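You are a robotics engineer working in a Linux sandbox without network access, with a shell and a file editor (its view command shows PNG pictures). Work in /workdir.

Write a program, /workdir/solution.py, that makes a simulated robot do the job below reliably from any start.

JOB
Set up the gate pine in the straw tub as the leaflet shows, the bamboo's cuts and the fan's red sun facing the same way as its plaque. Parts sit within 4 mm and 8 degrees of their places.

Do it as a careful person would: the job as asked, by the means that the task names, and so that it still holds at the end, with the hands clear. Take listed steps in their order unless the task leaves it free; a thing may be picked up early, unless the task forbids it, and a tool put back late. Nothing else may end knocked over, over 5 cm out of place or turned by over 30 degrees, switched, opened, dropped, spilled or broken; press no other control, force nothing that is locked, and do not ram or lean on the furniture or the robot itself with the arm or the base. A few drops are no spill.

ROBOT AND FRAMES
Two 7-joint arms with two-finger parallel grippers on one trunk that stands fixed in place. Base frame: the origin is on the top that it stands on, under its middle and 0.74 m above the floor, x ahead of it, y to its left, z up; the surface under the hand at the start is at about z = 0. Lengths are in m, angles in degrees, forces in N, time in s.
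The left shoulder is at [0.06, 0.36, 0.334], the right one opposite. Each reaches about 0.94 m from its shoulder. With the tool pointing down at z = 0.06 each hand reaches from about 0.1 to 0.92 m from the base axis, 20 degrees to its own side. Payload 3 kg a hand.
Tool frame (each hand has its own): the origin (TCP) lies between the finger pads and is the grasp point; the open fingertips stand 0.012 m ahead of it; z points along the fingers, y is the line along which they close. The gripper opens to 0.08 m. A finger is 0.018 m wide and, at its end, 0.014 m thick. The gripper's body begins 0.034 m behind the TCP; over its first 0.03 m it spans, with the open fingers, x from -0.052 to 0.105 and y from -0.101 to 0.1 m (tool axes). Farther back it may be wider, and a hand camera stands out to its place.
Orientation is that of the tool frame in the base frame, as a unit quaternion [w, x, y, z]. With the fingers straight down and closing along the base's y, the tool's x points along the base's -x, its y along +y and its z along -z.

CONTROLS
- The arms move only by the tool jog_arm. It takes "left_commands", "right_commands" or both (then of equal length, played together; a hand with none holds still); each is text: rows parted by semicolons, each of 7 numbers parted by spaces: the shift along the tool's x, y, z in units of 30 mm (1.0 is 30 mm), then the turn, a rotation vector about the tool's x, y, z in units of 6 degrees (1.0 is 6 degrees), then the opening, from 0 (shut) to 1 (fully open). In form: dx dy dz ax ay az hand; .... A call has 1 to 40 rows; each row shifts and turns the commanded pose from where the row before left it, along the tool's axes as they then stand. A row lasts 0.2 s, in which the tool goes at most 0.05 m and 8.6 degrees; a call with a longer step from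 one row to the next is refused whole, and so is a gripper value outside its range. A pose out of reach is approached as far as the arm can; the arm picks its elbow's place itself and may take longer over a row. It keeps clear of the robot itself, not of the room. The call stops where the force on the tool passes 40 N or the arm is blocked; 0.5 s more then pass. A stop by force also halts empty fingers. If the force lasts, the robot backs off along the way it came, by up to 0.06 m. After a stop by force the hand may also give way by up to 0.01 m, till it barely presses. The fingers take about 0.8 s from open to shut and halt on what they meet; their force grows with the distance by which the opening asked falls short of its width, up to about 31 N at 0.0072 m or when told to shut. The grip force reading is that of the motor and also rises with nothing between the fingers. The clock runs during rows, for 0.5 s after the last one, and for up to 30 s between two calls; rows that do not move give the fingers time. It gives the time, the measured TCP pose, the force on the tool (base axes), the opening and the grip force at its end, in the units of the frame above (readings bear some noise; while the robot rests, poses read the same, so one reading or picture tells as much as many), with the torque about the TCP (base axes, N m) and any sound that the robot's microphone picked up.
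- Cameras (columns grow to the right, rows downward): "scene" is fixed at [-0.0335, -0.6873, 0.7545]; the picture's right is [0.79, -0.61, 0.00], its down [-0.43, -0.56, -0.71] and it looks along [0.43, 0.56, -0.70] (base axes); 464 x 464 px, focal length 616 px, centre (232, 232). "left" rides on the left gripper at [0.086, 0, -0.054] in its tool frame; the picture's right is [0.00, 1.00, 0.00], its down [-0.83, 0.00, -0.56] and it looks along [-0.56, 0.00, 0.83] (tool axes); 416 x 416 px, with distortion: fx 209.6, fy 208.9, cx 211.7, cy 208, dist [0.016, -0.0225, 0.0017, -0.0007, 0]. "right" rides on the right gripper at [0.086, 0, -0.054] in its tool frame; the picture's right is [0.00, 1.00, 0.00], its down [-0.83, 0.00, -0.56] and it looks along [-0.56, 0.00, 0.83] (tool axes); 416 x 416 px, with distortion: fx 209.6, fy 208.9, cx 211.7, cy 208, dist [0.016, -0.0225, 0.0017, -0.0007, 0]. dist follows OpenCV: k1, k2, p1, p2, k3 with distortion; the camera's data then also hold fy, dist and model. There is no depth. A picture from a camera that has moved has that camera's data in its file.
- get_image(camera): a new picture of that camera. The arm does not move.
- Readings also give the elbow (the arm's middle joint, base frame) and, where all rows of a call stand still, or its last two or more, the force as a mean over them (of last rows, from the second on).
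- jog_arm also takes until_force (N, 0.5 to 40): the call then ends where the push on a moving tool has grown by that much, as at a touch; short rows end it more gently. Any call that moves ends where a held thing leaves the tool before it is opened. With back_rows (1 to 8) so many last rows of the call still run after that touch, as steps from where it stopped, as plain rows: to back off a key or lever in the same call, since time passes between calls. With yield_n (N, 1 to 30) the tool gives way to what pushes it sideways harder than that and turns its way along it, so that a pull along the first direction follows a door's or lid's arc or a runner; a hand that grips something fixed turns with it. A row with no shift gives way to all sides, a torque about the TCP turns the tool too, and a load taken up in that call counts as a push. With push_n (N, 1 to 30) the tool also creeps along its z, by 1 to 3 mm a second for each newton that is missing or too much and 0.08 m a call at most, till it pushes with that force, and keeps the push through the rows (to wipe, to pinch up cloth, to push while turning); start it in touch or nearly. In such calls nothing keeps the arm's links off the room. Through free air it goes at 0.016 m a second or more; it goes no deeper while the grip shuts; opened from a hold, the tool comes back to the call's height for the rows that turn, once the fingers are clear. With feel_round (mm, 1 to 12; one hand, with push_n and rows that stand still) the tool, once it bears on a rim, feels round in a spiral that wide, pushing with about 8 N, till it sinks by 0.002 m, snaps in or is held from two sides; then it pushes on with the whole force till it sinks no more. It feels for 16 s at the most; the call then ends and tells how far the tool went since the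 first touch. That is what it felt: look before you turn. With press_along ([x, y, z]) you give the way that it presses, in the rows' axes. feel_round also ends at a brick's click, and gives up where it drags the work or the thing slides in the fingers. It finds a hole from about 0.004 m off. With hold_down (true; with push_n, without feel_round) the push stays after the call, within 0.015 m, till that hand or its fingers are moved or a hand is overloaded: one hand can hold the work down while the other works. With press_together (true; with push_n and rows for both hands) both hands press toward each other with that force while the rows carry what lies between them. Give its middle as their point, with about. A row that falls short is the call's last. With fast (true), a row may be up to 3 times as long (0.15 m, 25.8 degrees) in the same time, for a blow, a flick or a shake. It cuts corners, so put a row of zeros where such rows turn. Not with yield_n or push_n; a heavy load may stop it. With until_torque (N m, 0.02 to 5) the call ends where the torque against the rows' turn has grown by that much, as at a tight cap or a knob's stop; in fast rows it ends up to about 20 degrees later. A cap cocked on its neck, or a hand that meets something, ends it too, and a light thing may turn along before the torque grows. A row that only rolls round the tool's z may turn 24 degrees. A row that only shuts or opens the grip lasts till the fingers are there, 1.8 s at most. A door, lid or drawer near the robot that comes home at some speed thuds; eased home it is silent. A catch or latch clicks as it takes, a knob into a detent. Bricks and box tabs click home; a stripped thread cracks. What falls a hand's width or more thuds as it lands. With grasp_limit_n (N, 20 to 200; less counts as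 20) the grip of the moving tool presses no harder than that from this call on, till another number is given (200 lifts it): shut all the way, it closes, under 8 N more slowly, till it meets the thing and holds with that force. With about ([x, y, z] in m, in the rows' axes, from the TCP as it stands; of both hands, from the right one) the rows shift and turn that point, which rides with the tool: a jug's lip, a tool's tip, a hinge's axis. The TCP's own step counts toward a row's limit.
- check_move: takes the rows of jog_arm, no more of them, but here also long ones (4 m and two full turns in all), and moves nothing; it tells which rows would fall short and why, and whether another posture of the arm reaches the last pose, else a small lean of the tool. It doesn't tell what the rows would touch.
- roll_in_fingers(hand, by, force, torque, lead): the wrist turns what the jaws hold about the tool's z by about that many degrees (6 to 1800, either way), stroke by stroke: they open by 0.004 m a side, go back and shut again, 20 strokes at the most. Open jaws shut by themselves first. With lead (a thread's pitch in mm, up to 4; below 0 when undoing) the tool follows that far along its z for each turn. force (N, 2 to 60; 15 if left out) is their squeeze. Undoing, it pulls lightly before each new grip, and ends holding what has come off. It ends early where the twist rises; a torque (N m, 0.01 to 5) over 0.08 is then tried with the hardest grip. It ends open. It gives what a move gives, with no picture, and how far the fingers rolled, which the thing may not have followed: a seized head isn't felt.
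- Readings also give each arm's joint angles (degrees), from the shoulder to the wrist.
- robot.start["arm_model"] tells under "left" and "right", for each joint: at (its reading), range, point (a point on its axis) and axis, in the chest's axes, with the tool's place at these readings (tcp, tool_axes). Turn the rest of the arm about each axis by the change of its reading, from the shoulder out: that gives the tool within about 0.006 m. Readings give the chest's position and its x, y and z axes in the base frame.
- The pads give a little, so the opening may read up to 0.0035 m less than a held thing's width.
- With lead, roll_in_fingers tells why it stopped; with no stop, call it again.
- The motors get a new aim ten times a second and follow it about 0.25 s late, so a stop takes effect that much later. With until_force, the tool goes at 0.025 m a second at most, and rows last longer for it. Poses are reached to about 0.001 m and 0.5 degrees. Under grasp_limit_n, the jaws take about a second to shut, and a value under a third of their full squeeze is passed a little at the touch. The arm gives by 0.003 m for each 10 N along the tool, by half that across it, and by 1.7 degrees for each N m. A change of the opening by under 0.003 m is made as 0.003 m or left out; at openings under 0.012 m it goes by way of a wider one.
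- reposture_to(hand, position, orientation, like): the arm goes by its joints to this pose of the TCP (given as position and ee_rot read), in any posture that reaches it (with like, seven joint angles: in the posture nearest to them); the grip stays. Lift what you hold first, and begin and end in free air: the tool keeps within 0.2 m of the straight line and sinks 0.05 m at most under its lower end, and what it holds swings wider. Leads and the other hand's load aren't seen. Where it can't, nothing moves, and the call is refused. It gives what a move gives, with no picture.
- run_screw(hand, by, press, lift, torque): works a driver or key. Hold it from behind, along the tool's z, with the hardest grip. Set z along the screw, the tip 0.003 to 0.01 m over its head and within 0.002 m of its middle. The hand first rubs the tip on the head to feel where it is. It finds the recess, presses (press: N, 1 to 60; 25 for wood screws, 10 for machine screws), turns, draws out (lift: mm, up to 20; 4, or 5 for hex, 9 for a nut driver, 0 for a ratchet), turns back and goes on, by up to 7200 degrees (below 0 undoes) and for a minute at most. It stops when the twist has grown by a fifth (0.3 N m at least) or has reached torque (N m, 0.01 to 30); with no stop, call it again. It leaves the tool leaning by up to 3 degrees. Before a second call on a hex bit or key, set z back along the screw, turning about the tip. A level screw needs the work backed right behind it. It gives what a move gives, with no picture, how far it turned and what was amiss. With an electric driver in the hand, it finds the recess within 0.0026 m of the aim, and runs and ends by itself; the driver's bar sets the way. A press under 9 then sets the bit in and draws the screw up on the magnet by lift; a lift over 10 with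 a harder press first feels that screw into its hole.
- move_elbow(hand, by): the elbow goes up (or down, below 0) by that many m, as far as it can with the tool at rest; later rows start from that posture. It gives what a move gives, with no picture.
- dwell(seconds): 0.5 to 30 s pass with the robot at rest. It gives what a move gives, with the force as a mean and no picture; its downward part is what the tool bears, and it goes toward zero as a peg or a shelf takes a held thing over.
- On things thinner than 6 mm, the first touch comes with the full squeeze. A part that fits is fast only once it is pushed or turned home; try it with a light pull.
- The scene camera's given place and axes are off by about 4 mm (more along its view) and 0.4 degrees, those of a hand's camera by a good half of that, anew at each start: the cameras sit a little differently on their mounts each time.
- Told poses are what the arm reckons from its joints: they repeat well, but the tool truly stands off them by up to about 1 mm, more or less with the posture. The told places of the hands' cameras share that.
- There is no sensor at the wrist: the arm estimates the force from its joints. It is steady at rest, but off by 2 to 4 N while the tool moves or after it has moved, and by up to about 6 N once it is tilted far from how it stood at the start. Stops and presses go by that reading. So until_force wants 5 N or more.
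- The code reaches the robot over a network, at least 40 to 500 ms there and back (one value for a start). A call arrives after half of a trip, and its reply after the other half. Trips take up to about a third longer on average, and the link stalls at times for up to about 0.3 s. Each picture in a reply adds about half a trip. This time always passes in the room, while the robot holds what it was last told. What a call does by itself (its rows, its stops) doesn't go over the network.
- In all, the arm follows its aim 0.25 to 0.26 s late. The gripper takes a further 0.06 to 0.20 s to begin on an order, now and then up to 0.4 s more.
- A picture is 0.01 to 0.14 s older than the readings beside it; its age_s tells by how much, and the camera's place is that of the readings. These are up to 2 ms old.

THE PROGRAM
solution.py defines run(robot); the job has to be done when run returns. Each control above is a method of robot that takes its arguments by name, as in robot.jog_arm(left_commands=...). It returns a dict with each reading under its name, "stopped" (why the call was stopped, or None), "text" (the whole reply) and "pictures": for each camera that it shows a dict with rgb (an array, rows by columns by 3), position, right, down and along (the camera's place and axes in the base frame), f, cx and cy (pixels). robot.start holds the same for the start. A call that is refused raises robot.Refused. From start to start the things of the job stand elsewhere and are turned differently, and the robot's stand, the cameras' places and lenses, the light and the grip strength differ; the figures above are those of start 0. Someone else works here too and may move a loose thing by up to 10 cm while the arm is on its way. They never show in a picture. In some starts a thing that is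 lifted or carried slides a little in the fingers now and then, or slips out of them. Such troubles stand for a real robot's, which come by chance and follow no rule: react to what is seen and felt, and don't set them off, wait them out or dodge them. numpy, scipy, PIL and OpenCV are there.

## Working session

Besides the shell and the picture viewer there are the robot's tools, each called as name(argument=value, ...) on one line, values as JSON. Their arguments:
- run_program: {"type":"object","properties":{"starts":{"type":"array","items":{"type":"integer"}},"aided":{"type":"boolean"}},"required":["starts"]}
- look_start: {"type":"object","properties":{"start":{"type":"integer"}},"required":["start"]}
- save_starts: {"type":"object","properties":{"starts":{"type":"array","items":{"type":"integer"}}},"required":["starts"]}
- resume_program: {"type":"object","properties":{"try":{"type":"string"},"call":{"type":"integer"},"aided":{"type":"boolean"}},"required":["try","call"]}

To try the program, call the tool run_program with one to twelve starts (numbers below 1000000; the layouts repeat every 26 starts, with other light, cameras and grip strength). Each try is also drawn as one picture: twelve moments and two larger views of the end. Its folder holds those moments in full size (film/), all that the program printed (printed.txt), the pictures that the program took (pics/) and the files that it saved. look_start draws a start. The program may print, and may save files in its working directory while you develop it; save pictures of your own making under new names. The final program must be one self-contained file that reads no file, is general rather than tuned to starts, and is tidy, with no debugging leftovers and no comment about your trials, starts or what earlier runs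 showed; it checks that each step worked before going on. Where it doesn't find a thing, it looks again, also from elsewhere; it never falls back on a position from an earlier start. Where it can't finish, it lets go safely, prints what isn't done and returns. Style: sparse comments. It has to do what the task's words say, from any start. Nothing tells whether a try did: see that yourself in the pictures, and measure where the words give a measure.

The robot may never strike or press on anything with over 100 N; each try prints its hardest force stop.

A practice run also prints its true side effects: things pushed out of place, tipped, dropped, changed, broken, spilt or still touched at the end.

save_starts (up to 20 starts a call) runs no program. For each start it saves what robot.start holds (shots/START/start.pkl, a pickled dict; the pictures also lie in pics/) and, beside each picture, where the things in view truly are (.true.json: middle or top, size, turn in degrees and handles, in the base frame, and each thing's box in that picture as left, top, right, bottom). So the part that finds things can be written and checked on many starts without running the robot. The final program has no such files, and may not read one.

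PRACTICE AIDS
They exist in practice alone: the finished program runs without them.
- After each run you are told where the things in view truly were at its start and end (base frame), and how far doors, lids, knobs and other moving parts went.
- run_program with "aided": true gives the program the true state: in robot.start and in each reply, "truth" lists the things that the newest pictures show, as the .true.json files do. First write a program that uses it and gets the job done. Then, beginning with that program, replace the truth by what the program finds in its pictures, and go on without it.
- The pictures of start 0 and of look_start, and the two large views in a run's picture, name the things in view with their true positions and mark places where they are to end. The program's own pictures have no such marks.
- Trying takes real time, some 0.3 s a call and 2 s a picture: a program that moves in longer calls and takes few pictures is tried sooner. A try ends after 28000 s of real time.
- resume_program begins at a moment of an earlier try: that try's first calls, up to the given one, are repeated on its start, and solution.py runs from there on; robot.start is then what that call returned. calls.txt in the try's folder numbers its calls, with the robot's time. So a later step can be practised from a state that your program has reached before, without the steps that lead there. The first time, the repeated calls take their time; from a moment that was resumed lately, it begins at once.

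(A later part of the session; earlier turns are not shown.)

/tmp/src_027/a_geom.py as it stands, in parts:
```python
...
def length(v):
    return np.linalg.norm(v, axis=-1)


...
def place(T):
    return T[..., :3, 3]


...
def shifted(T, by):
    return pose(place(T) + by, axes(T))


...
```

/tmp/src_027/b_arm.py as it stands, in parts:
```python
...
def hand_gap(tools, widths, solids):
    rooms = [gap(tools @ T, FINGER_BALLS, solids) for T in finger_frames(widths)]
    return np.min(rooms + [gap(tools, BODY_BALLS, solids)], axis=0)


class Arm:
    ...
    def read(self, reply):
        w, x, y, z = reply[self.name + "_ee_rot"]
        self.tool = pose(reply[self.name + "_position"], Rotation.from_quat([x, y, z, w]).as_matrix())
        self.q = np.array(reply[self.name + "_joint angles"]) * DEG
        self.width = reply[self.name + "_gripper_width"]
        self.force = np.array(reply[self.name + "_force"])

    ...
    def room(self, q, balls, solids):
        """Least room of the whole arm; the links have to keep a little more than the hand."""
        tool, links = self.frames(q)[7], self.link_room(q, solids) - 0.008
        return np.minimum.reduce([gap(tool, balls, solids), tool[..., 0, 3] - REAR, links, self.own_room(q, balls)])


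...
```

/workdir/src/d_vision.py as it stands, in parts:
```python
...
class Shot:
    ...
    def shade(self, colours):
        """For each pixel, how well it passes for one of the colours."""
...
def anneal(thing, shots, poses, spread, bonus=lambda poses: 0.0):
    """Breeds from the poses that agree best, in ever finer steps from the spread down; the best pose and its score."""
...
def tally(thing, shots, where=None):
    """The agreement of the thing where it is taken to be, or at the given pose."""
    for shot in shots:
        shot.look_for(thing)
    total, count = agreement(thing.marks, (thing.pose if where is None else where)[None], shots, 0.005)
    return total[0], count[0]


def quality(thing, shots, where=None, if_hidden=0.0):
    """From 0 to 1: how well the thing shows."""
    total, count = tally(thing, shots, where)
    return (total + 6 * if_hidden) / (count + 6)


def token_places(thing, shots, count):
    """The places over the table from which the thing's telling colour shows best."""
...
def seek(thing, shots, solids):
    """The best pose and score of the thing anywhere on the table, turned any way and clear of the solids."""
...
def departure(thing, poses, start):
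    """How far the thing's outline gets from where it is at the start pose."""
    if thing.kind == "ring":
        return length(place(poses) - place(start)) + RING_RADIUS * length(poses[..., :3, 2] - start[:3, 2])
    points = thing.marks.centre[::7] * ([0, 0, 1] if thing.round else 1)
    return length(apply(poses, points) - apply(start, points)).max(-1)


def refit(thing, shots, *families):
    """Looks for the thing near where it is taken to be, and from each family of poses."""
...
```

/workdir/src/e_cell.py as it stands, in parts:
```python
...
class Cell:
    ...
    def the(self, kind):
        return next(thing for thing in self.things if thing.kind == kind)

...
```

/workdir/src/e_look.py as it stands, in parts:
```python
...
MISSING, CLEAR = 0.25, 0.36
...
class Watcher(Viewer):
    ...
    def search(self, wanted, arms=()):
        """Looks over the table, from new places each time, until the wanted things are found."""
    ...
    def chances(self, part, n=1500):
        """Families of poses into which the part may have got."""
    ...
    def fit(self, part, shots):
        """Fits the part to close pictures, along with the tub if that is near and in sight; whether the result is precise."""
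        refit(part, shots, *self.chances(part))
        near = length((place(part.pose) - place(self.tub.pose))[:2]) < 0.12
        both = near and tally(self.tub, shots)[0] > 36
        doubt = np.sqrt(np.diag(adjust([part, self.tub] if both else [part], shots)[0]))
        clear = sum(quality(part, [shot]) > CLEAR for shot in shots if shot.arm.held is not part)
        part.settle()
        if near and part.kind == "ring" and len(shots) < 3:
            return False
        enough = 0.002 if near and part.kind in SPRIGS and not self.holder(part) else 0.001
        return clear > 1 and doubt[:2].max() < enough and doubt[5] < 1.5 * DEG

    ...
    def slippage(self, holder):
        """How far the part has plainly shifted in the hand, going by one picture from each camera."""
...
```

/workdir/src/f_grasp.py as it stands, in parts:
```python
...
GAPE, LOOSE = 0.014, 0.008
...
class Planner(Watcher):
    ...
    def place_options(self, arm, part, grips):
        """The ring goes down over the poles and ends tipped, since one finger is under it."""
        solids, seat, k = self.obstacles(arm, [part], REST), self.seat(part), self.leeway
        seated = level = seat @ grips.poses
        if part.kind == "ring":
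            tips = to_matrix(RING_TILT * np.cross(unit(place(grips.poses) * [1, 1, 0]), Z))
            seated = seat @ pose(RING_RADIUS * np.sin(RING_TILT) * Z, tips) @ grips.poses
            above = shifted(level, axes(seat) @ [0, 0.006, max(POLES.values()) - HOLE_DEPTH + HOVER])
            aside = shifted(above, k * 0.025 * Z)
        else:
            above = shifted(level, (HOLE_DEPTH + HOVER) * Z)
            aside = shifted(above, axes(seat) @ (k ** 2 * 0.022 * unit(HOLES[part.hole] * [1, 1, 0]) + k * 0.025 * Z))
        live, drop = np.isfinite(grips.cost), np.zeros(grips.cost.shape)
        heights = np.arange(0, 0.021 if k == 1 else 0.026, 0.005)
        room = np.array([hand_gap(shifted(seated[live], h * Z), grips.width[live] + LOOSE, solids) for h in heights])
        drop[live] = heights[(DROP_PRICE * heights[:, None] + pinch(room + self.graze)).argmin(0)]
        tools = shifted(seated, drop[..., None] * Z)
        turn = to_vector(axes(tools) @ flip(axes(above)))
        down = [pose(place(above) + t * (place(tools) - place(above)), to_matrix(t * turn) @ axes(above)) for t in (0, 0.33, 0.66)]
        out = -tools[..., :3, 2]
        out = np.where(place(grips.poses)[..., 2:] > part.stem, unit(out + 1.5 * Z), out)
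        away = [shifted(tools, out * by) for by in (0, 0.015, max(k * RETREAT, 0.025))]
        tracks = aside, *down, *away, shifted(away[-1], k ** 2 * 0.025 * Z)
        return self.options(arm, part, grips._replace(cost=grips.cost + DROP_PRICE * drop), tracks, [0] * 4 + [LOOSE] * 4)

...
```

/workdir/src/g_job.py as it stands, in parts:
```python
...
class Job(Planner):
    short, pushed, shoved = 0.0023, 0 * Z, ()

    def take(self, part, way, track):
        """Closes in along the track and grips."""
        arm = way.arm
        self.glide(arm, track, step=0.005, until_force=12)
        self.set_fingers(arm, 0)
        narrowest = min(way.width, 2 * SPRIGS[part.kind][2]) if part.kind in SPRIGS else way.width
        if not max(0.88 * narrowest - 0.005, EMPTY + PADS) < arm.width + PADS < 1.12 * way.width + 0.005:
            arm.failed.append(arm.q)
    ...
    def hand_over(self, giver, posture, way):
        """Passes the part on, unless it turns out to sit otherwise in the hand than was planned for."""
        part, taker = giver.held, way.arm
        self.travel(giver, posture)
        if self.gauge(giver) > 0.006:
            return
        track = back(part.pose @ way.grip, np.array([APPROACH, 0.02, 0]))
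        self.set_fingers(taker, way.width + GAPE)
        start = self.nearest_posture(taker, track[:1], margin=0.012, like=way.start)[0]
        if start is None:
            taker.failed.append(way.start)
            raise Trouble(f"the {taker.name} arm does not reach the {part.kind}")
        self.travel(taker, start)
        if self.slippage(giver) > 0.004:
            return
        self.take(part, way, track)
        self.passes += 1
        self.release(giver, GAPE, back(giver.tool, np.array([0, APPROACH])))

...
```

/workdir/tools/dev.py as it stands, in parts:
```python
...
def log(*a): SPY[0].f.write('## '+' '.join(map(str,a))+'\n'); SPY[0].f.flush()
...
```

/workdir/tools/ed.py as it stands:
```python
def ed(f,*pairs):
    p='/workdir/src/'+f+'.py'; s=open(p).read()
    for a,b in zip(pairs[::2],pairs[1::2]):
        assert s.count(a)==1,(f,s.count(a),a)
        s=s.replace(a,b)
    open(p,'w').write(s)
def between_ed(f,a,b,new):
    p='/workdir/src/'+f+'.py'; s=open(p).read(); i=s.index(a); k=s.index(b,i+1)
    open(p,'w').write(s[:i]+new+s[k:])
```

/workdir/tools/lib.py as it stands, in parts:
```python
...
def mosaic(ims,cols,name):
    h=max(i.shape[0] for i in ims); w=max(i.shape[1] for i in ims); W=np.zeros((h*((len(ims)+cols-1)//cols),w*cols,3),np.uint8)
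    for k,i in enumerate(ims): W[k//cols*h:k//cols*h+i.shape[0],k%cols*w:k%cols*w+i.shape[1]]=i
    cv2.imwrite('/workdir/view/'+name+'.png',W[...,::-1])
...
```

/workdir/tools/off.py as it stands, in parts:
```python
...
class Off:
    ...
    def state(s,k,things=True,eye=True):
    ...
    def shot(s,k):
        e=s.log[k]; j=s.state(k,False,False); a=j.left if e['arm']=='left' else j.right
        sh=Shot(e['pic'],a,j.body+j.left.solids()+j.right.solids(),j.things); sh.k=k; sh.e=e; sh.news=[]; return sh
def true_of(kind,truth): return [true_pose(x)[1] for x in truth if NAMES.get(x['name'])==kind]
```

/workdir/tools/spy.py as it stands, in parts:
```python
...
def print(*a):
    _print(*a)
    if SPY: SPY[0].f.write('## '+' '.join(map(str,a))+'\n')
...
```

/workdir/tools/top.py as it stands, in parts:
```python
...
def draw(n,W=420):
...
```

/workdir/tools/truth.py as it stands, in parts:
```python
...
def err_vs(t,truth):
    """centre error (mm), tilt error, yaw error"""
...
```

```bash
cd /workdir; cat > /tmp/e1.py <<'EOF'
exec(open('/workdir/tools/ed.py').read())
ed('f_grasp','''        drop[live] = heights[(DROP''','''        if part.kind == "fan":  # its blade must not come down on the fingers
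            caught = [hand_gap(shifted(grips.poses[live], h * Z), grips.width[live] + LOOSE, part.shape) < 0.003 for h in heights]
            room[1:][np.logical_or.accumulate(caught[1:])] = -1
        drop[live] = heights[(DROP''')
ed('e_look','''        refit(part, shots, *self.chances(part))
        if quality(part, shots) < max(quality(part, shots, was) + 0.15, CLEAR):
''','''        unmoved = anneal(part, shots, was[None], 0.002, lambda poses: -(departure(part, poses, was) / 0.0012) ** 2)[0]
        refit(part, shots, *self.chances(part))
        if quality(part, shots) < max(quality(part, shots, unmoved) + 0.12, CLEAR):
''')
ed('g_job','''        if self.slippage(giver) > 0.004:
            return
''','''        self.alarm = not self.alarm and self.slippage(giver) > 0.004  # after an alarm, the gauging counts
        if self.alarm:
            return
''','''    short, pushed, shoved = 0.0023, 0 * Z, ()
''','''    short, pushed, shoved, alarm = 0.0023, 0 * Z, (), False
''')
EOF
python3 /tmp/e1.py; grep -h "^## find\|^## overview\|^## calib\|^## poles" runs/029_start180/spy.txt | cut -c1-120 | head -30; for r in runs/02[6-9]*; do grep -H "^## slippage" $r/spy.txt | grep -v "slippage 0.0 " | cut -c6-110; done | grep -v 029_start198 | head -60; echo; grep -H "^## slippage 0.0.*!!!" runs/02[6-9]*/spy.txt | grep -v start177 | cut -c6-110
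```

```text
## overview
## find tub q0.79 e[1.6, -0.5, -0.5] t0.0 y0.2
## find leaflet q0.86 e[2.1, 0.2, -0.5] t0.0 y-0.4
## find corner q0.58 [ 0.699  0.641 -0.   ]
## find sprig stand q0.73 e[2.1, -0.6, -0.0] t0.0 y-0.1
## find pole stand LOST ?
## find pot q0.59 e[5.7, 1.4, 0.0] t0.0 y0.0 !!!
## find twine q0.65 e[2.0, 5.0, -0.0] t0.0 y0.0 !!!
## find tall pole q0.37 e[-7.8, -14.0, -10.6] t166.0 y169.4 !!!
## find medium pole q0.48 e[1.1, -1.8, -0.2] t1.5 y-0.2
## find short pole q0.38 e[2.3, -0.1, -2.8] t0.7 y2.4
## find ring q0.73 e[0.3, 2.1, -0.5] t0.0 y0.0
## find pine q0.53 e[0.4, -1.3, 1.3] t1.2 y0.0
## find pine q0.67 e[0.8, -0.8, 0.3] t0.3 y0.0
## find berry q0.62 e[-0.6, -2.1, 1.7] t2.3 y0.0
## find cabbage q0.75 e[2.5, -0.7, 1.5] t1.3 y0.0
## find fan q0.48 e[0.8, -1.0, 0.7] t0.6 y-0.1
## overview
## find pole stand q0.66 e[1.8, -1.1, -0.0] t0.0 y-0.5
## calibrated e[0.8, -0.3, -0.5] t0.0 y0.1 [[1.9, -0.1, -7.7], [-0.6, 2.3, -2.2]]
## poles ['e[1.1, -0.1, 1.0] t0.6 y2.5', 'e[1.5, -0.2, -0.2] t0.1 y-3.9', 'e[1.3, 0.4, 0.3] t0.7 y-3.2']
026_start122/spy.txt:## slippage 8.9 e[1.4, -0.5, -3.5] t3.6 y0.0
026_start130/spy.txt:## slippage 3.2 e[-0.1, -2.3, -0.1] t1.4 y0.0
026_start139/spy.txt:## slippage 7.9 e[0.1, -0.4, -2.1] t5.3 y0.0 !!!
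026_start139/spy.txt:## slippage 3.7 e[0.0, -0.2, -1.4] t2.0 y0.0
026_start140/spy.txt:## slippage 22.0 e[9.2, -0.9, -1.4] t9.2 y0.0 !!!
026_start140/spy.txt:## slippage 28.8 e[3.8, 12.7, -3.7] t11.4 y0.0 !!!
027_start157/spy.txt:## slippage 8.6 e[-0.5, -3.9, 2.0] t-0.9 y-13.3
027_start157/spy.txt:## slippage 6.7 e[1.9, 3.1, -3.4] t2.0 y0.0
027_start159/spy.txt:## slippage 8.4 e[4.2, 1.9, 0.7] t-1.4 y0.0
027_start161/spy.txt:## slippage 4.7 e[0.0, 0.2, -0.7] t3.2 y0.0
027_start162/spy.txt:## slippage 13.0 e[-3.0, -4.0, -4.0] t4.7 y-7.8 !!!
027_start165/spy.txt:## slippage 4.7 e[-2.1, -0.0, -0.8] t-0.2 y-3.0
027_start165/spy.txt:## slippage 5.5 e[3.4, 1.8, -3.8] t0.8 y0.0 !!!
027_start165/spy.txt:## slippage 14.4 e[5.2, 0.5, -1.0] t6.6 y0.0 !!!
027_start165/spy.txt:## slippage 3.9 e[-2.0, -1.8, -1.3] t-2.0 y1.6
027_start165/spy.txt:## slippage 7.4 e[1.1, -1.9, -6.7] t0.9 y-2.4 !!!
027_start166/spy.txt:## slippage 15.6 e[4.0, 2.5, -10.1] t3.5 y0.0 !!!
027_start166/spy.txt:## slippage 5.4 e[1.2, 1.4, -2.1] t0.3 y0.0
027_start166/spy.txt:## slippage 11.4 e[2.3, 3.9, 1.1] t5.3 y2.3 !!!
027_start167/spy.txt:## slippage 5.9 e[0.0, 2.8, -4.1] t1.5 y0.0
027_start168/spy.txt:## slippage 7.7 e[-3.4, -1.9, -3.3] t2.3 y-4.6 !!!
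027_start168/spy.txt:## slippage 3.4 e[-0.6, -0.2, -1.7] t1.5 y0.0
027_start186/spy.txt:## slippage 34.1 e[10.5, -10.4, -1.3] t9.4 y-10.7 !!!
028_start164/spy.txt:## slippage 8.8 e[0.1, -1.5, 1.6] t3.0 y8.6 !!!
028_start171/spy.txt:## slippage 15.9 e[-2.6, 3.2, -0.8] t8.4 y2.4 !!!
028_start174/spy.txt:## slippage 10.7 e[4.0, -4.8, -0.2] t0.2 y-19.1 !!!
028_start176/spy.txt:## slippage 9.7 e[0.0, -1.8, 2.5] t0.5 y-7.3
028_start176/spy.txt:## slippage 7.6 e[-0.1, -0.6, 3.6] t1.2 y4.6
028_start176/spy.txt:## slippage 8.6 e[0.2, -1.2, 3.6] t1.2 y1.6
028_start176/spy.txt:## slippage 11.1 e[1.6, -2.6, 0.3] t-1.4 y4.2 !!!
028_start176/spy.txt:## slippage 9.9 e[1.6, -2.3, 1.7] t-0.4 y3.0
028_start176/spy.txt:## slippage 11.5 e[2.3, -2.2, -1.5] t-1.6 y4.8 !!!
028_start176/spy.txt:## slippage 11.7 e[2.3, -2.1, -1.1] t-1.8 y-5.8 !!!
028_start176/spy.txt:## slippage 9.8 e[1.6, -2.4, 0.1] t-1.8 y1.3
028_start176/spy.txt:## slippage 10.6 e[1.6, -1.8, -0.5] t-0.9 y2.3
028_start176/spy.txt:## slippage 10.9 e[1.4, -2.6, 0.6] t-1.4 y3.1
028_start176/spy.txt:## slippage 12.6 e[2.0, -2.2, -1.0] t-2.2 y5.5 !!!
028_start176/spy.txt:## slippage 9.9 e[1.7, -2.2, 0.8] t-1.1 y3.3
028_start176/spy.txt:## slippage 10.7 e[1.5, -1.9, 1.1] t-0.7 y-6.6 !!!
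028_start176/spy.txt:## slippage 8.7 e[2.8, -2.7, -0.3] t-2.1 y5.8
028_start176/spy.txt:## slippage 9.6 e[1.5, -2.2, 0.6] t-1.6 y2.4
028_start177/spy.txt:## slippage 14.4 e[-6.4, 5.1, 6.9] t-175.7 y-166.6 !!!
028_start178/spy.txt:## slippage 66.9 e[0.2, 28.3, -12.0] t23.7 y-21.9 !!!
029_start180/spy.txt:## slippage 8.6 e[-0.0, 0.0, 3.2] t3.0 y-13.5 !!!
029_start181/spy.txt:## slippage 6.9 e[0.6, -2.4, -0.9] t-0.6 y0.0
029_start194/spy.txt:## slippage 30.7 e[-16.7, 1.0, 2.0] t7.3 y-1.3 !!!
029_start212/spy.txt:## slippage 13.4 e[2.1, -4.5, -2.7] t4.4 y-2.5 !!!
029_start212/spy.txt:## slippage 5.8 e[-3.6, -0.4, 2.1] t-0.4 y0.0

026_start118/spy.txt:## slippage 0.0 e[3.3, 0.8, 4.6] t-1.9 y0.0 !!!
026_start142/spy.txt:## slippage 0.0 e[0.0, -1.3, 2.2] t0.3 y4.3 !!!
026_start160/spy.txt:## slippage 0.0 e[-3.3, -3.1, -2.2] t-0.7 y0.0 !!!
028_start179/spy.txt:## slippage 0.0 e[1.4, -0.9, 4.6] t0.1 y-6.6 !!!
029_start180/spy.txt:## slippage 0.0 e[4.3, -0.2, 0.1] t0.9 y7.7 !!!
029_start202/spy.txt:## slippage 0.0 e[-0.9, -0.1, 8.7] t-0.8 y0.0 !!!
```

```bash
cd /workdir; cat > tools/bench5.py <<'EOF'
exec(open('/workdir/tools/off.py').read())
import re
runs=[r.split('/')[-2] for r in sorted(glob.glob('/workdir/runs/*/data.pkl')) if r.split('/')[-2][:3]>='027' and '177' not in r][int(sys.argv[1])::2]
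for r in runs:
    L=open(f'/workdir/runs/{r}/spy.txt').read().split('\n'); todo=[]
    for i,l in enumerate(L):
        if l.startswith('## slippage') and (not l.startswith('## slippage 0.0') or '!!!' in l):
            ks=[int(x.split('shot ')[1]) for x in L[max(i-8,0):i] if ' get_image ' in x][-2:]; todo.append((ks,l))
    if not todo: continue
    o=Off(r)
    for ks,l in todo[:4]:
        shots=[o.shot(k) for k in ks]; j=o.state(ks[0]); h=[a for a in j.arms if a.held][0]; p=h.held; was=p.pose; tr=o.log[ks[1]]['truth']; e0=err_vs(p,tr)
        un=anneal(p,shots,was[None],0.002,lambda poses:-(departure(p,poses,was)/0.0012)**2)[0]
        refit(p,shots,*j.chances(p)); e1=err_vs(p,tr)
        print(r[4:],ks,p.kind,'q was %.2f unm %.2f (d%.1f) free %.2f (d%.1f)'%(quality(p,shots,was),quality(p,shots,un),departure(p,un,was)*1000,quality(p,shots),departure(p,p.pose,was)*1000),'err was %.1f t%.1f y%.1f -> %.1f t%.1f y%.1f'%(length(e0[0]),e0[1],e0[2],length(e1[0]),e1[1],e1[2]),flush=True)
EOF
export OMP_NUM_THREADS=1; (timeout 570 python3 tools/bench5.py 0 > /tmp/b0.txt &  timeout 570 python3 tools/bench5.py 1 > /tmp/b1.txt; wait); cat /tmp/b0.txt /tmp/b1.txt | cut -c1-190
```

```text
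start161 [95, 96] pine q was 0.52 unm 0.61 (d2.1) free 0.61 (d3.4) err was 1.8 t-0.7 y0.0 -> 1.4 t1.6 y0.0
start166 [95, 96] pine q was 0.37 unm 0.60 (d3.2) free 0.66 (d5.7) err was 2.5 t-0.8 y0.0 -> 3.1 t1.3 y0.0
start166 [114, 115] pine q was 0.63 unm 0.71 (d2.5) free 0.71 (d2.9) err was 2.6 t0.7 y0.0 -> 1.5 t0.0 y0.0
start166 [138, 139] fan q was 0.40 unm 0.52 (d2.0) free 0.65 (d9.3) err was 1.1 t-0.9 y-4.8 -> 4.3 t3.7 y2.1
start168 [42, 43] short pole q was 0.42 unm 0.44 (d0.7) free 0.58 (d7.8) err was 2.4 t0.3 y-2.0 -> 5.2 t1.2 y-8.7
start168 [165, 166] berry q was 0.52 unm 0.69 (d2.3) free 0.72 (d3.6) err was 1.8 t0.1 y0.0 -> 1.4 t1.6 y0.0
start164 [44, 45] short pole q was 0.39 unm 0.45 (d1.0) free 0.52 (d7.8) err was 2.1 t0.3 y0.4 -> 1.7 t2.9 y6.8
start174 [36, 37] medium pole q was 0.22 unm 0.23 (d0.5) free 0.62 (d56.8) err was 1.7 t-0.7 y-1.0 -> 32.0 t15.4 y-30.4
start176 [99, 100] short pole q was 0.37 unm 0.69 (d3.4) free 0.76 (d9.9) err was 5.1 t0.6 y-0.0 -> 2.3 t-0.1 y6.0
start176 [109, 110] short pole q was 0.45 unm 0.67 (d2.7) free 0.72 (d8.3) err was 2.7 t0.4 y-0.8 -> 4.0 t0.9 y10.8
start176 [119, 120] short pole q was 0.37 unm 0.67 (d3.3) free 0.73 (d8.5) err was 5.2 t1.1 y-0.2 -> 3.6 t1.1 y-1.9
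start176 [129, 130] short pole q was 0.33 unm 0.65 (d3.3) free 0.73 (d11.0) err was 4.6 t0.4 y-0.1 -> 3.0 t-1.6 y3.4
start179 [61, 62] medium pole q was 0.51 unm 0.54 (d1.6) free 0.53 (d5.5) err was 4.9 t0.1 y-6.6 -> 2.5 t0.9 y-5.3
start181 [100, 101] pine q was 0.55 unm 0.60 (d2.2) free 0.72 (d9.0) err was 5.3 t-0.4 y0.0 -> 4.1 t-0.7 y0.0
start212 [36, 37] medium pole q was 0.42 unm 0.45 (d1.0) free 0.66 (d16.2) err was 1.7 t0.2 y0.4 -> 6.7 t4.9 y-4.3
start212 [66, 67] ring q was 0.52 unm 0.63 (d2.2) free 0.65 (d4.5) err was 0.5 t0.9 y0.0 -> 3.5 t-0.2 y0.0
start157 [127, 128] short pole q was 0.49 unm 0.61 (d2.4) free 0.66 (d4.9) err was 2.0 t-0.7 y1.2 -> 5.1 t-0.6 y-1.2
start157 [229, 230] pine q was 0.42 unm 0.52 (d2.1) free 0.54 (d4.5) err was 0.9 t-0.7 y0.0 -> 2.9 t1.8 y0.0
start159 [85, 86] ring q was 0.55 unm 0.62 (d1.9) free 0.75 (d7.8) err was 2.6 t0.1 y0.0 -> 4.6 t-1.2 y0.0
start162 [36, 37] medium pole q was 0.47 unm 0.58 (d1.8) free 0.70 (d15.0) err was 1.7 t0.3 y-0.7 -> 8.3 t4.5 y-4.6
start165 [42, 43] tall pole q was 0.45 unm 0.63 (d3.2) free 0.65 (d4.7) err was 1.7 t-0.7 y-0.0 -> 2.4 t-0.2 y0.9
start165 [84, 85] ring q was 0.58 unm 0.66 (d1.7) free 0.74 (d6.7) err was 1.8 t-1.0 y0.0 -> 6.4 t1.0 y0.0
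start165 [109, 110] pine q was 0.55 unm 0.58 (d1.0) free 0.60 (d6.3) err was 3.4 t-0.7 y0.0 -> 2.8 t1.1 y0.0
start165 [176, 177] fan q was 0.57 unm 0.74 (d2.8) free 0.76 (d3.6) err was 1.5 t-0.7 y-0.2 -> 3.4 t-2.2 y1.3
start167 [133, 134] pine q was 0.62 unm 0.64 (d1.0) free 0.63 (d2.2) err was 1.2 t0.2 y0.0 -> 2.0 t1.7 y0.0
start186 [36, 37] medium pole q was 0.35 unm 0.42 (d1.0) free 0.61 (d21.9) err was 1.9 t0.2 y-0.3 -> 9.2 t6.8 y-3.5
start171 [124, 125] fan q was 0.43 unm 0.46 (d1.0) free 0.61 (d14.1) err was 2.0 t-0.7 y0.2 -> 3.1 t7.7 y1.5
start178 [50, 51] short pole q was 0.31 unm 0.32 (d1.1) free 0.43 (d9.9) err was 1.4 t0.2 y0.1 -> 4.9 t3.2 y11.3
start180 [58, 59] short pole q was 0.51 unm 0.56 (d1.4) free 0.58 (d6.2) err was 4.3 t0.9 y7.7 -> 3.4 t1.1 y1.1
start180 [85, 86] medium pole q was 0.32 unm 0.41 (d2.8) free 0.59 (d34.6) err was 1.3 t0.3 y-0.7 -> 14.1 t10.3 y29.9
start194 [54, 55] medium pole q was 0.43 unm 0.44 (d1.5) free 0.68 (d30.6) err was 2.3 t-0.7 y-0.8 -> 17.0 t7.1 y-1.4
start198 [163, 164] fan q was 0.51 unm 0.57 (d1.6) free 0.60 (d4.4) err was 2.6 t-0.1 y-0.6 -> 3.4 t-0.0 y-0.2
start198 [173, 174] fan q was 0.50 unm 0.56 (d1.5) free 0.67 (d13.9) err was 1.8 t-0.3 y0.0 -> 7.2 t2.0 y4.5
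start198 [183, 184] fan q was 0.46 unm 0.52 (d1.5) free 0.64 (d15.8) err was 1.4 t-0.6 y-0.5 -> 7.9 t1.3 y4.6
start198 [193, 194] fan q was 0.47 unm 0.54 (d1.6) free 0.70 (d14.7) err was 1.8 t-0.2 y0.1 -> 7.7 t2.5 y4.1
start202 [107, 108] pine q was 0.50 unm 0.53 (d1.0) free 0.63 (d3.9) err was 8.7 t-0.8 y0.0 -> 5.6 t0.5 y0.0
```

```bash
cd /workdir; cat > /tmp/t1.py <<'EOF'
exec(open('/workdir/tools/off.py').read())
o=Off('029_start180')
shots=[o.shot(k) for k in range(8)]; j=o.state(0)
for kind in('tub','leaflet','sprig stand'):
    t=j.the(kind); t.pose=true_of(kind,o.log[8]['truth'])[0]; t.lost=False
L=j.the('pole stand'); T=true_of('pole stand',o.log[8]['truth'])[0]
print([np.round(tally(L,[s],T)).tolist() for s in shots]); print(token_places(L,shots,5),place(T))
for i in range(3):
    t=time.time(); b=seek(L,shots,[]); print(place(b[0]).round(3),b[1],time.time()-t)
mosaic([draw(s,[(L,T,(0,0,255))],scale=1) for s in shots[:4]]+[np.repeat((s.shade('wood')*255).astype(np.uint8)[...,None],3,2) for s in shots[:4]],4,'a180')
EOF
python3 /tmp/t1.py
```

```text
[[21.0, 36.0], [9.0, 36.0], [3.0, 10.0], [12.0, 36.0], [9.0, 14.0], [0.0, 9.0], [0.0, 0.0], [13.0, 28.0]]
[array([0.315, 0.158, 0.04 ], dtype=float32), array([0.455, 0.711, 0.04 ], dtype=float32), array([0.196, 0.662, 0.04 ], dtype=float32), array([ 0.329, -0.29 ,  0.04 ], dtype=float32), array([0.294, 0.256, 0.04 ], dtype=float32)] [0.28  0.182 0.   ]
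[ 0.287  0.183 -0.   ] 42.697930908203126 3.6880106925964355
[ 0.287  0.183 -0.   ] 42.670343017578126 3.5296337604522705
[ 0.287  0.183 -0.   ] 42.68172607421875 3.612353563308716
```

View /workdir/view/a180.png

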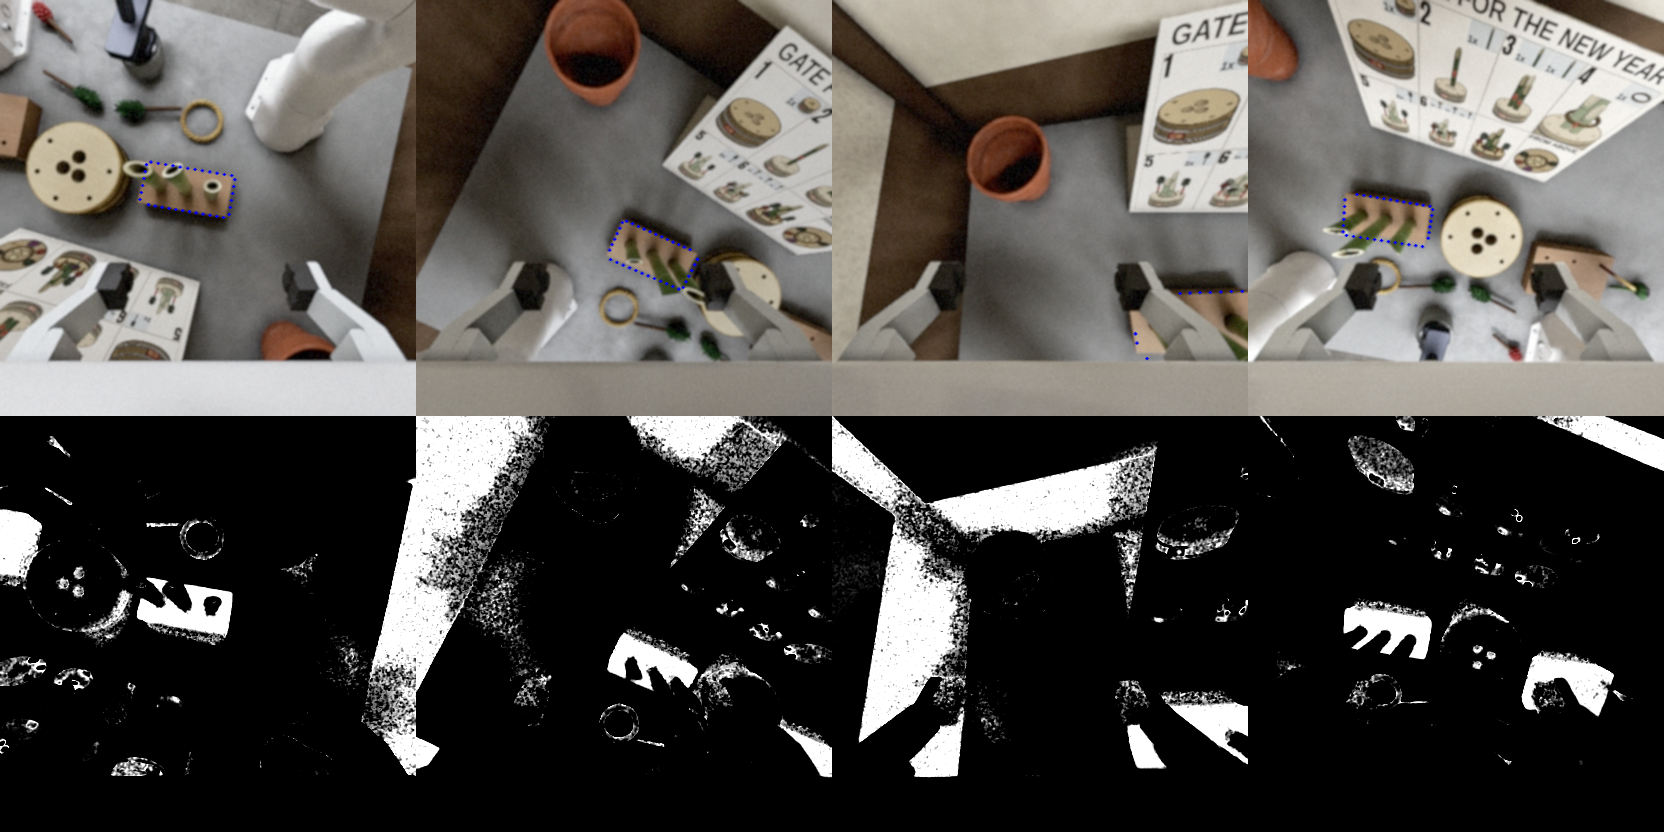

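```bash
cd /workdir; cat > /tmp/t1.py <<'EOF'
exec(open('/workdir/tools/off.py').read())
ims=[]
for r,ks in (('028_start174',[36,37]),('029_start180',[85,86]),('029_start194',[54,55]),('027_start186',[36,37])):
    o=Off(r); shots=[o.shot(k) for k in ks]; j=o.state(ks[0]); h=[a for a in j.arms if a.held][0]; p=h.held
    print(r,o.log[ks[0]]['tag'],h.name,[np.round(tally(p,[s])).tolist() for s in shots])
    ims+=[draw(s,[(p,p.pose,(255,0,0))],scale=1) for s in shots]
mosaic(ims,4,'a180')
EOF
python3 /tmp/t1.py
```

```text
028_start174 install/carry_on/insert/slippage right [[6.0, 17.0], [14.0, 66.0]]
029_start180 install/carry_on/insert/slippage right [[14.0, 18.0], [12.0, 55.0]]
029_start194 install/carry_on/insert/slippage right [[16.0, 22.0], [14.0, 43.0]]
027_start186 install/carry_on/insert/slippage right [[21.0, 26.0], [5.0, 42.0]]
```

View /workdir/view/a180.png

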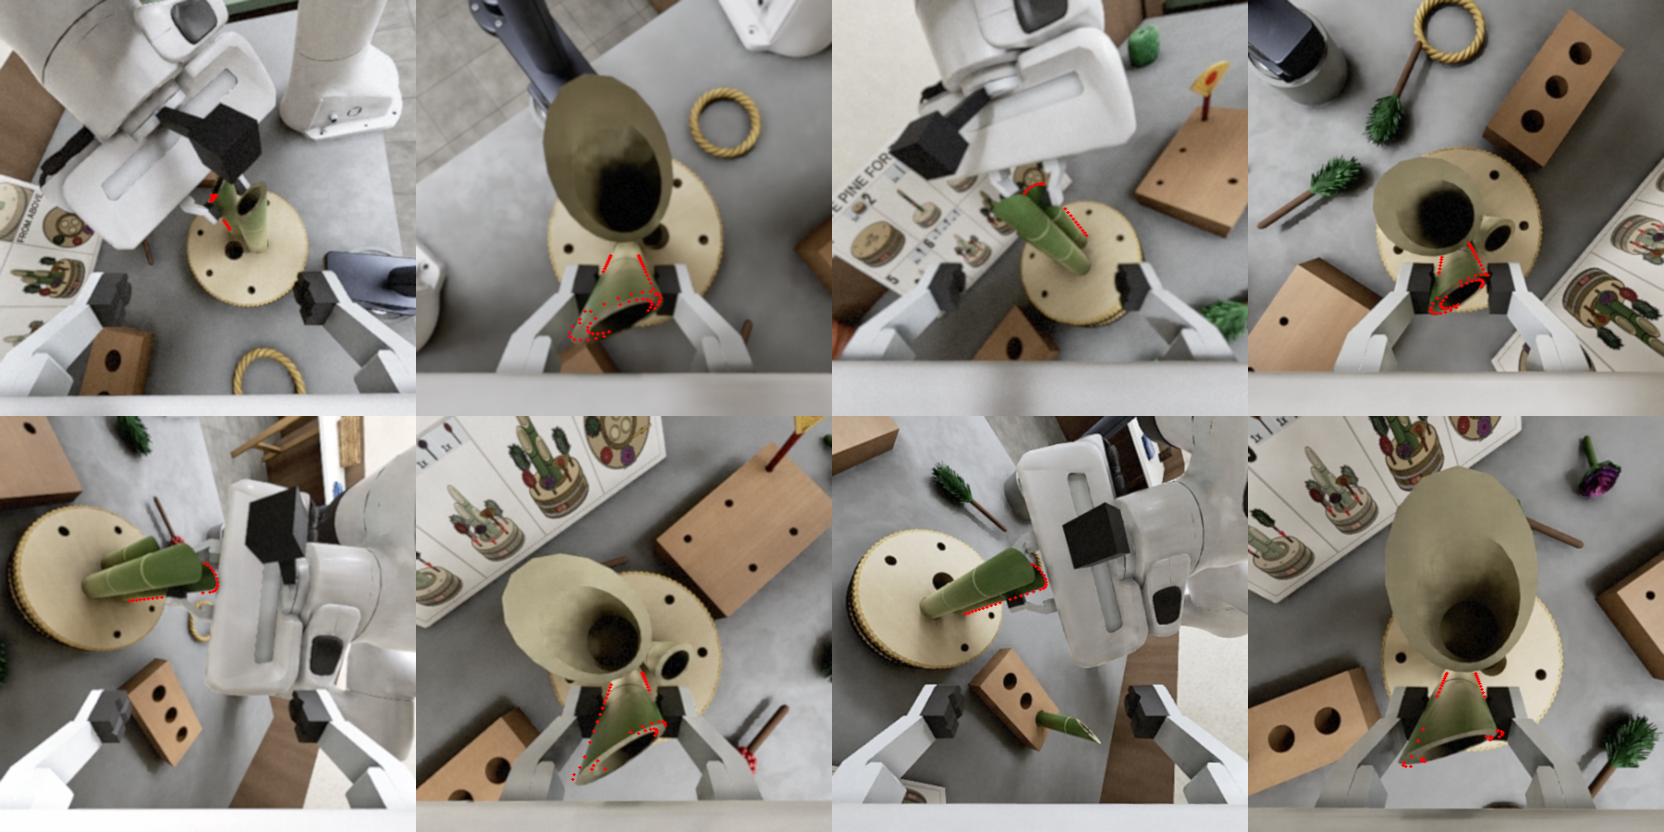

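```bash
cd /workdir; grep -B12 -A3 "short pole did not go in" runs/029_start180/spy.txt | cut -c1-260; echo; grep -B9 -A3 "cabbage did not go in" runs/029_start196/spy.txt | cut -c1-260; echo;  grep "^##" runs/029_start202/spy.txt | cut -c4-140 | sed -n '/misfit ring/,/===== pine/p' | head -24; grep "^##" runs/029_start202/spy.txt | cut -c4-140 | tail -8; grep -B6 -A2 "no view" runs/029_start190/spy.txt | cut -c1-200
```

```text
178 reposture_to {'hand': 'left', 'like': [63, -8, 18, 140, -46, 66, -3]} t=429.6 p=[0.2448, -0.0444, 0.2798] q=[60, -8, 21, 140, -46, 66, -3] w=0.0796 F=[-0.2, -0.1, 1.4]  
179 get_image {'camera': 'left'} shot 46
## fit short pole [45, 46, 44] ok q [0.58, 0.67, 0.39] sd [0.54, 0.57, 0.38] 1.1 e[4.7, 0.5, -0.0] t1.8 y0.8 tub e[1.5, -0.1, -0.5] t0.0 y0.0
## gauge 7.8
## plan_place right price 0.7 at [1.0, 1.0, 117.0] lean 65 w28 again
180 jog_arm {'right_commands': '7 rows', 'until_force': 10} t=434.5 p=[0.3136, -0.022, 0.2075] q=[36, 28, 9, 106, 15, 109, 17] w=0.0268 F=[1.1, 0.4, 0.1]  
181 get_image {'camera': 'left'} shot 47
182 jog_arm {'right_commands': '14 rows', 'until_force': 8} t=436.8 p=[0.3142, -0.0216, 0.1919] q=[36, 30, 9, 106, 14, 107, 16] w=0.0268 F=[1.6, -0.6, 0.1]  stopped in row 7 (right hand): the force on the tool changed by as much as was asked; the commanded pos
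183 jog_arm {'right_commands': '2 rows', 'push_n': 6, 'feel_round': 4, 'press_along': [-0.9080018725317991, 0.00542554085360239, 0.4189309763972966]} t=453.9 p=[0.3143, -0.0218, 0.1904] q=[35, 30, 10, 106, 16, 107, 17] w=0.0265 F=[2.6, 0.3, 6.3]  
## FEEL 
184 jog_arm {'right_commands': '9 rows', 'until_force': 8} t=455.0 p=[0.3136, -0.0223, 0.1897] q=[35, 30, 10, 106, 15, 107, 17] w=0.0265 F=[0.1, 0.0, -0.4]  stopped in row 2 (right hand): the force on the tool changed by as much as was asked; the commanded pos
185 jog_arm {'right_commands': '8 rows'} t=457.4 p=[0.3292, -0.0066, 0.2331] q=[35, 29, 10, 100, 15, 114, 18] w=0.0265 F=[1.5, 0.6, -1.6]  
## PRINT the short pole did not go in
186 jog_arm {'left_commands': '3 rows'} t=458.7 p=[0.2442, -0.0084, 0.2981] q=[60, -17, 20, 146, -44, 65, -7] w=0.0796 F=[0.7, -1.9, 1.4]  
187 reposture_to {'hand': 'left', 'like': [56, -24, 23, 147, -42, 60, -122]} t=462.3 p=[0.2395, -0.0196, 0.3304] q=[56, -23, 23, 147, -42, 60, -122] w=0.0796 F=[0.2, 0.0, 0.6]  
188 reposture_to {'hand': 'left', 'like': [55, -32, 36, 163, -37, 95, -101]} t=464.0 p=[0.2145, 0.1892, 0.3095] q=[56, -32, 36, 163, -37, 95, -100] w=0.0796 F=[0.7, -1.4, 0.5]  

## gauge 1.6
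## plan_place left price 3.0 at [-1.0, 0.0, 80.0] lean 89 w39 again
579 jog_arm {'left_commands': '7 rows', 'until_force': 10} t=1357.8 p=[0.4461, 0.1031, 0.1702] q=[37, 52, 13, 82, -35, 134, -58] w=0.0375 F=[2.5, 0.7, -0.9]  
580 get_image {'camera': 'right'} shot 140
581 jog_arm {'left_commands': '10 rows', 'until_force': 8} t=1360.1 p=[0.4459, 0.1031, 0.1554] q=[37, 54, 13, 82, -35, 133, -57] w=0.0375 F=[3.4, -1.7, 0.4]  stopped in row 7 (left hand): the force on the tool changed by as much as was asked; the commanded pos
582 jog_arm {'left_commands': '2 rows', 'push_n': 6, 'feel_round': 4, 'press_along': [-0.7318480115369459, 0.681213859536482, 0.018605525653103472]} t=1377.3 p=[0.4456, 0.1036, 0.1551] q=[37, 54, 12, 82, -34, 133, -57] w=0.0361 F=[0.7, -2.9, 2.4]  
## FEEL 
583 jog_arm {'left_commands': '5 rows', 'until_force': 8} t=1378.4 p=[0.4458, 0.1034, 0.1551] q=[37, 54, 12, 82, -34, 133, -57] w=0.0361 F=[1.2, -0.4, 0.4]  stopped in row 2 (left hand): the force on the tool changed by as much as was asked; the commanded pose
584 jog_arm {'left_commands': '7 rows'} t=1380.4 p=[0.4676, 0.1061, 0.1956] q=[37, 52, 12, 80, -38, 136, -62] w=0.0361 F=[2.3, -1.9, -2.6]  
## PRINT the cabbage did not go in
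585 reposture_to {'hand': 'right', 'like': [9, 0, 68, 159, -34, 82, -64]} t=1389.4 p=[0.2093, -0.2, 0.1575] q=[10, 0, 67, 159, -35, 82, -64] w=0.0801 F=[0.9, 0.6, 0.7]  
586 reposture_to {'hand': 'right', 'like': [2, -39, 54, 163, -37, 128, -122]} t=1391.6 p=[0.1974, -0.3605, 0.4161] q=[2, -38, 52, 163, -37, 128, -121] w=0.0801 F=[0.8, 1.4, 0.1]  
587 reposture_to {'hand': 'right', 'like': [0, -55, 0, 125, 0, 100, 0]} t=1395.2 p=[0.3031, -0.3595, 0.6033] q=[0, -55, 0, 125, 0, 100, 0] w=0.0801 F=[0.3, -0.3, 0.3]  

misfit ring 1.04 [-3.8  1.7 -0.3] -0.1
nudge
plan_nudge short 2.3 ('right', np.float64(1.6)) [ 3.2  2.7 -0.3]
fit ring [78, 79] NO q [0.73, 0.82] sd [0.46, 0.46, 0.41] 0.0 e[-2.2, -0.4, -1.5] t1.1 y0.0 tub e[-2.0, -0.5, -0.5] t0.0 y0.2
fit ring [78, 79, 80] ok q [0.74, 0.82, 0.65] sd [0.37, 0.38, 0.3] 0.0 e[-2.4, -0.2, -1.3] t2.0 y0.0 tub e[-2.5, -0.5, -0.5] t0.0 y0.3
misfit ring 0.74 [ 2.4 -1.7 -0.3] -0.2
nudge
plan_nudge short 4.3 None [-2.6 -1.4 -0.3]
PRINT no way to push the ring
fit ring [81, 82] NO q [0.64, 0.71] sd [0.44, 0.45, 0.41] 0.0 e[-1.6, 0.2, -0.9] t0.4 y0.0 tub e[-1.8, -0.2, -0.5] t0.0 y0.2
fit ring [81, 82, 83] ok q [0.64, 0.69, 0.82] sd [0.36, 0.37, 0.29] 0.0 e[-2.1, 0.3, -1.3] t1.7 y0.0 tub e[-1.8, -0.1, -0.5] t0.0 y0.2
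misfit ring 0.82 [ 2.5 -2.2 -0.3] -0.1
nudge
plan_nudge short 4.3 None [-3.  -1.3 -0.3]
PRINT no way to push the ring
fit ring [84, 85] NO q [0.64, 0.7] sd [0.45, 0.45, 0.4] 0.0 e[-1.8, 0.1, -1.2] t1.2 y0.0 tub e[-1.9, -0.1, -0.5] t0.0 y0.2
fit ring [84, 85, 86] ok q [0.64, 0.69, 0.8] sd [0.35, 0.37, 0.29] 0.0 e[-2.1, 0.4, -1.3] t1.4 y0.0 tub e[-2.0, -0.1, -0.5] t0.0 y0.1
misfit ring 0.78 [ 2.4 -2.  -0.3] -0.1
nudge
plan_nudge short 4.3 None [-2.8 -1.3 -0.3]
PRINT no way to push the ring
fit ring [87, 88] NO q [0.65, 0.67] sd [0.45, 0.45, 0.4] 0.0 e[-1.3, 0.2, -1.0] t0.5 y0.0 tub e[-1.8, -0.2, -0.5] t0.0 y0.2
fit ring [87, 88, 89] ok q [0.66, 0.67, 0.79] sd [0.36, 0.37, 0.29] 0.0 e[-2.0, 0.3, -1.2] t1.4 y0.0 tub e[-1.9, -0.1, -0.5] t0.0 y0.1
misfit ring 0.76 [ 2.4 -1.9 -0.2] -0.1
fit cabbage [188, 189, 190, 191] NO q [0.55, 0.58, 0.53, 0.68] sd [2.73, 1.37, 0.5] 0.0 e[-1.0, -0.7, 1.4] t2.8 y0.0 tub e[-0.8, -1.7, -0
fit cabbage [188, 189, 190, 191, 192] NO q [0.57, 0.6, 0.55, 0.7, 0.57] sd [2.68, 1.33, 0.41] 0.0 e[-1.4, -1.2, 0.5] t3.1 y0.0 tub e[-1.4
misfit cabbage 0.28 [2.5 0.5 0.6] -0.1
===== fan fan t=1999
fit fan [193, 194] ok q [0.7, 0.52] sd [0.93, 0.8, 0.33] 0.6 e[-0.6, 0.2, -2.2] t0.4 y0.4 tub e[-2.0, -0.1, -0.5] t0.0 y0.2
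misfit fan 0.08 [ 0.1  0.5 -1.7] 0.2
PRINT The gate pine is set up.
END real 3071 cpu 524 pics 195
## insert
153 reposture_to {'hand': 'right', 'like': [-3, -48, 26, 136, 57, 71, 11]} t=376.6 p=[0.3608, -0.054, 0.5385] q=[-3, -48, 26, 136, 57, 71, 11] w=0.027 F=[0.7, -0.1, -1.5]  
154 reposture_to {'hand': 'right', 'like': [17, -4, 21, 107, 26, 93, -80]} t=379.7 p=[0.3789, 0.0191, 0.4451] q=[14, -5, 25, 107, 26, 93, -80] w=0.027 F=[-0.9, 0.9, 0.6]  
155 reposture_to {'hand': 'right', 'like': [37, 39, 17, 78, -5, 114, -172]} t=382.8 p=[0.399, 0.0568, 0.2423] q=[36, 39, 18, 78, -5, 115, -171] w=0.027 F=[-1.6, 1.3, -0.1]  
156 jog_arm {'right_commands': '2 rows'} t=383.9 p=[0.3895, 0.0447, 0.2293] q=[35, 36, 19, 85, -5, 110, -172] w=0.027 F=[0.4, 0.9, 1.1]  
157 get_image {'camera': 'right'} shot 38
## PRINT no view of the short pole
158 get_image {'camera': 'left'} shot 39
## plan_place right price 3.7 at [-1.0, -0.0, 114.0] lean 50 w28 
--
## insert
201 jog_arm {'left_commands': '2 rows'} t=508.7 p=[0.3892, 0.2085, 0.2184] q=[-82, -39, 78, 154, 83, 108, 25] w=0.0262 F=[0.0, 4.0, -1.7]  
202 reposture_to {'hand': 'left', 'like': [-21, 6, 44, 107, 41, 121, 17]} t=511.4 p=[0.3796, 0.0748, 0.4487] q=[-22, 6, 45, 107, 42, 121, 17] w=0.0262 F=[1.2, 2.6, -1.8]  
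203 reposture_to {'hand': 'left', 'like': [40, 51, 10, 59, 0, 134, 8]} t=514.1 p=[0.425, -0.0354, 0.2518] q=[40, 51, 9, 59, 0, 134, 8] w=0.0262 F=[0.8, 0.3, 1.1]  
204 jog_arm {'left_commands': '2 rows'} t=515.2 p=[0.4139, -0.0231, 0.2444] q=[39, 46, 10, 68, 0, 130, 8] w=0.0262 F=[0.5, -0.7, 0.1]  
205 get_image {'camera': 'left'} shot 52
## PRINT no view of the medium pole
206 get_image {'camera': 'right'} shot 53
## plan_place left price 6.2 at [-2.0, -2.0, 129.0] lean 64 w28 
```

```bash
cd /workdir; cat > /tmp/t1.py <<'EOF'
import glob,re,numpy as np
for f in sorted(glob.glob('/workdir/runs/02[5-9]*/spy.txt')):
    L=[l for l in open(f) if l.startswith('## misfit ring') or l.startswith('## plan_nudge')]
    out=[];last=None;sh=None
    for l in L:
        if 'misfit' in l:
            v=np.array(re.search(r'\[(.*)\]',l).group(1).split(),float)[:2]
            if sh is not None: u=-last/np.linalg.norm(last); out.append('%.1f(s%s)->%+.1f/%.1f'%(np.linalg.norm(last),sh,v@u,np.linalg.norm(v)))
            last=v; sh=None
        elif 'None' not in l: sh=l.split()[3]
    if last is not None: print(f.split('/')[-2][:3],f.split('/')[-2][9:],' '.join(out),'end %.1f'%np.linalg.norm(last))
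EOF
python3 /tmp/t1.py | awk '{printf "%s;  ", $0} NR%2==0{print ""}'
```

```text
025 118 4.4(s2.3)->+0.5/0.5 end 0.5;  025 120 4.8(s2.3)->+0.1/0.4 end 1.8;  
025 122 3.0(s2.3)->+0.3/0.4 end 0.4;  025 123 5.4(s2.3)->+1.5/1.9 4.4(s3.1)->-1.1/2.1 end 2.1;  
025 125 4.0(s2.3)->-0.1/0.8 end 0.8;  025 126  end 1.1;  
025 128 2.3(s2.3)->+1.6/1.6 end 1.5;  025 129 4.7(s2.3)->-1.0/1.2 end 1.4;  
026 118 3.5(s2.3)->+0.9/1.0 end 1.1;  026 122 2.9(s2.3)->+0.8/0.8 end 1.3;  
026 124 3.9(s2.3)->-0.6/0.9 end 1.3;  026 127 3.8(s2.3)->-0.8/0.8 end 1.7;  
026 130 2.6(s2.3)->+0.5/0.8 end 0.8;  026 138 3.2(s2.3)->+0.3/0.6 end 0.3;  
026 139 4.5(s2.3)->+1.4/1.4 end 1.4;  026 140  end 4.0;  
026 141 4.4(s2.3)->-0.4/0.8 end 0.7;  026 142 3.5(s2.3)->+2.0/2.0 end 1.6;  
026 143 4.3(s2.3)->-1.2/1.3 end 1.2;  026 160 3.2(s2.3)->-0.3/0.9 end 0.7;  
027 156 4.4(s2.3)->-3.4/3.4 3.4(s-0.1)->+0.5/0.7 end 1.2;  027 157 3.8(s2.3)->+3.8/4.0 4.0(s5.0)->-3.1/3.1 3.1(s2.7)->-1.1/1.1 end 0.4;  
027 158 5.0(s2.3)->-0.6/1.0 end 1.2;  027 159 4.6(s2.3)->-0.6/0.7 end 0.9;  
027 161 3.4(s2.3)->+0.5/0.5 end 0.9;  027 162 4.1(s2.3)->+0.8/1.4 end 1.9;  
027 163 4.2(s2.3)->-0.9/1.0 end 1.1;  027 165 5.0(s2.3)->+2.4/2.4 2.4(s4.0)->-2.1/2.1 2.1(s3.2)->-1.9/1.9 end 1.1;  
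027 166 2.6(s2.3)->+0.5/0.7 end 0.7;  027 167 3.9(s2.3)->+0.1/0.2 end 0.4;  
027 168 3.2(s2.3)->+0.1/0.4 end 0.7;  027 186 3.9(s2.3)->+1.9/1.9 1.9(s3.6)->-2.2/2.2 2.2(s2.1)->-0.3/0.5 end 0.5;  
028 164 2.1(s2.3)->-0.2/0.3 end 1.0;  028 169 3.8(s2.3)->+0.4/0.4 end 0.2;  
028 170 3.7(s2.3)->-0.9/1.2 end 1.4;  028 171  end 1.5;  
028 172 3.8(s2.3)->-0.1/0.1 end 0.9;  028 173 4.9(s2.3)->+1.6/1.8 1.8(s3.5)->+0.4/0.9 end 0.6;  
028 174 3.3(s2.3)->-1.4/1.9 1.9(s1.3)->+2.1/2.1 2.1(s2.8)->-1.1/1.6 end 1.3;  028 175 4.0(s2.3)->-0.4/0.6 end 0.4;  
028 178 4.4(s2.3)->+0.2/0.7 end 0.4;  028 179 4.7(s2.3)->-1.1/1.1 end 1.9;  
029 180 5.5(s2.3)->-0.8/0.9 end 0.7;  029 181 4.0(s2.3)->-0.3/0.6 end 1.4;  
029 183 2.9(s2.3)->+1.1/1.8 end 2.8;  029 190 4.4(s2.3)->-0.6/1.2 end 1.6;  
029 194 3.5(s2.3)->-0.4/1.1 end 1.0;  029 196 3.8(s2.3)->+0.8/0.8 end 1.1;  
029 198 4.1(s2.3)->+1.7/1.8 1.8(s3.5)->-0.9/1.7 end 1.7;  029 200 3.7(s2.3)->-0.3/0.3 end 0.1;  
029 202 4.2(s2.3)->+2.9/2.9 end 3.1;  029 205 4.1(s2.3)->+0.9/1.1 end 1.0;  
029 212 4.5(s2.3)->+0.2/0.3 end 0.4;  
```

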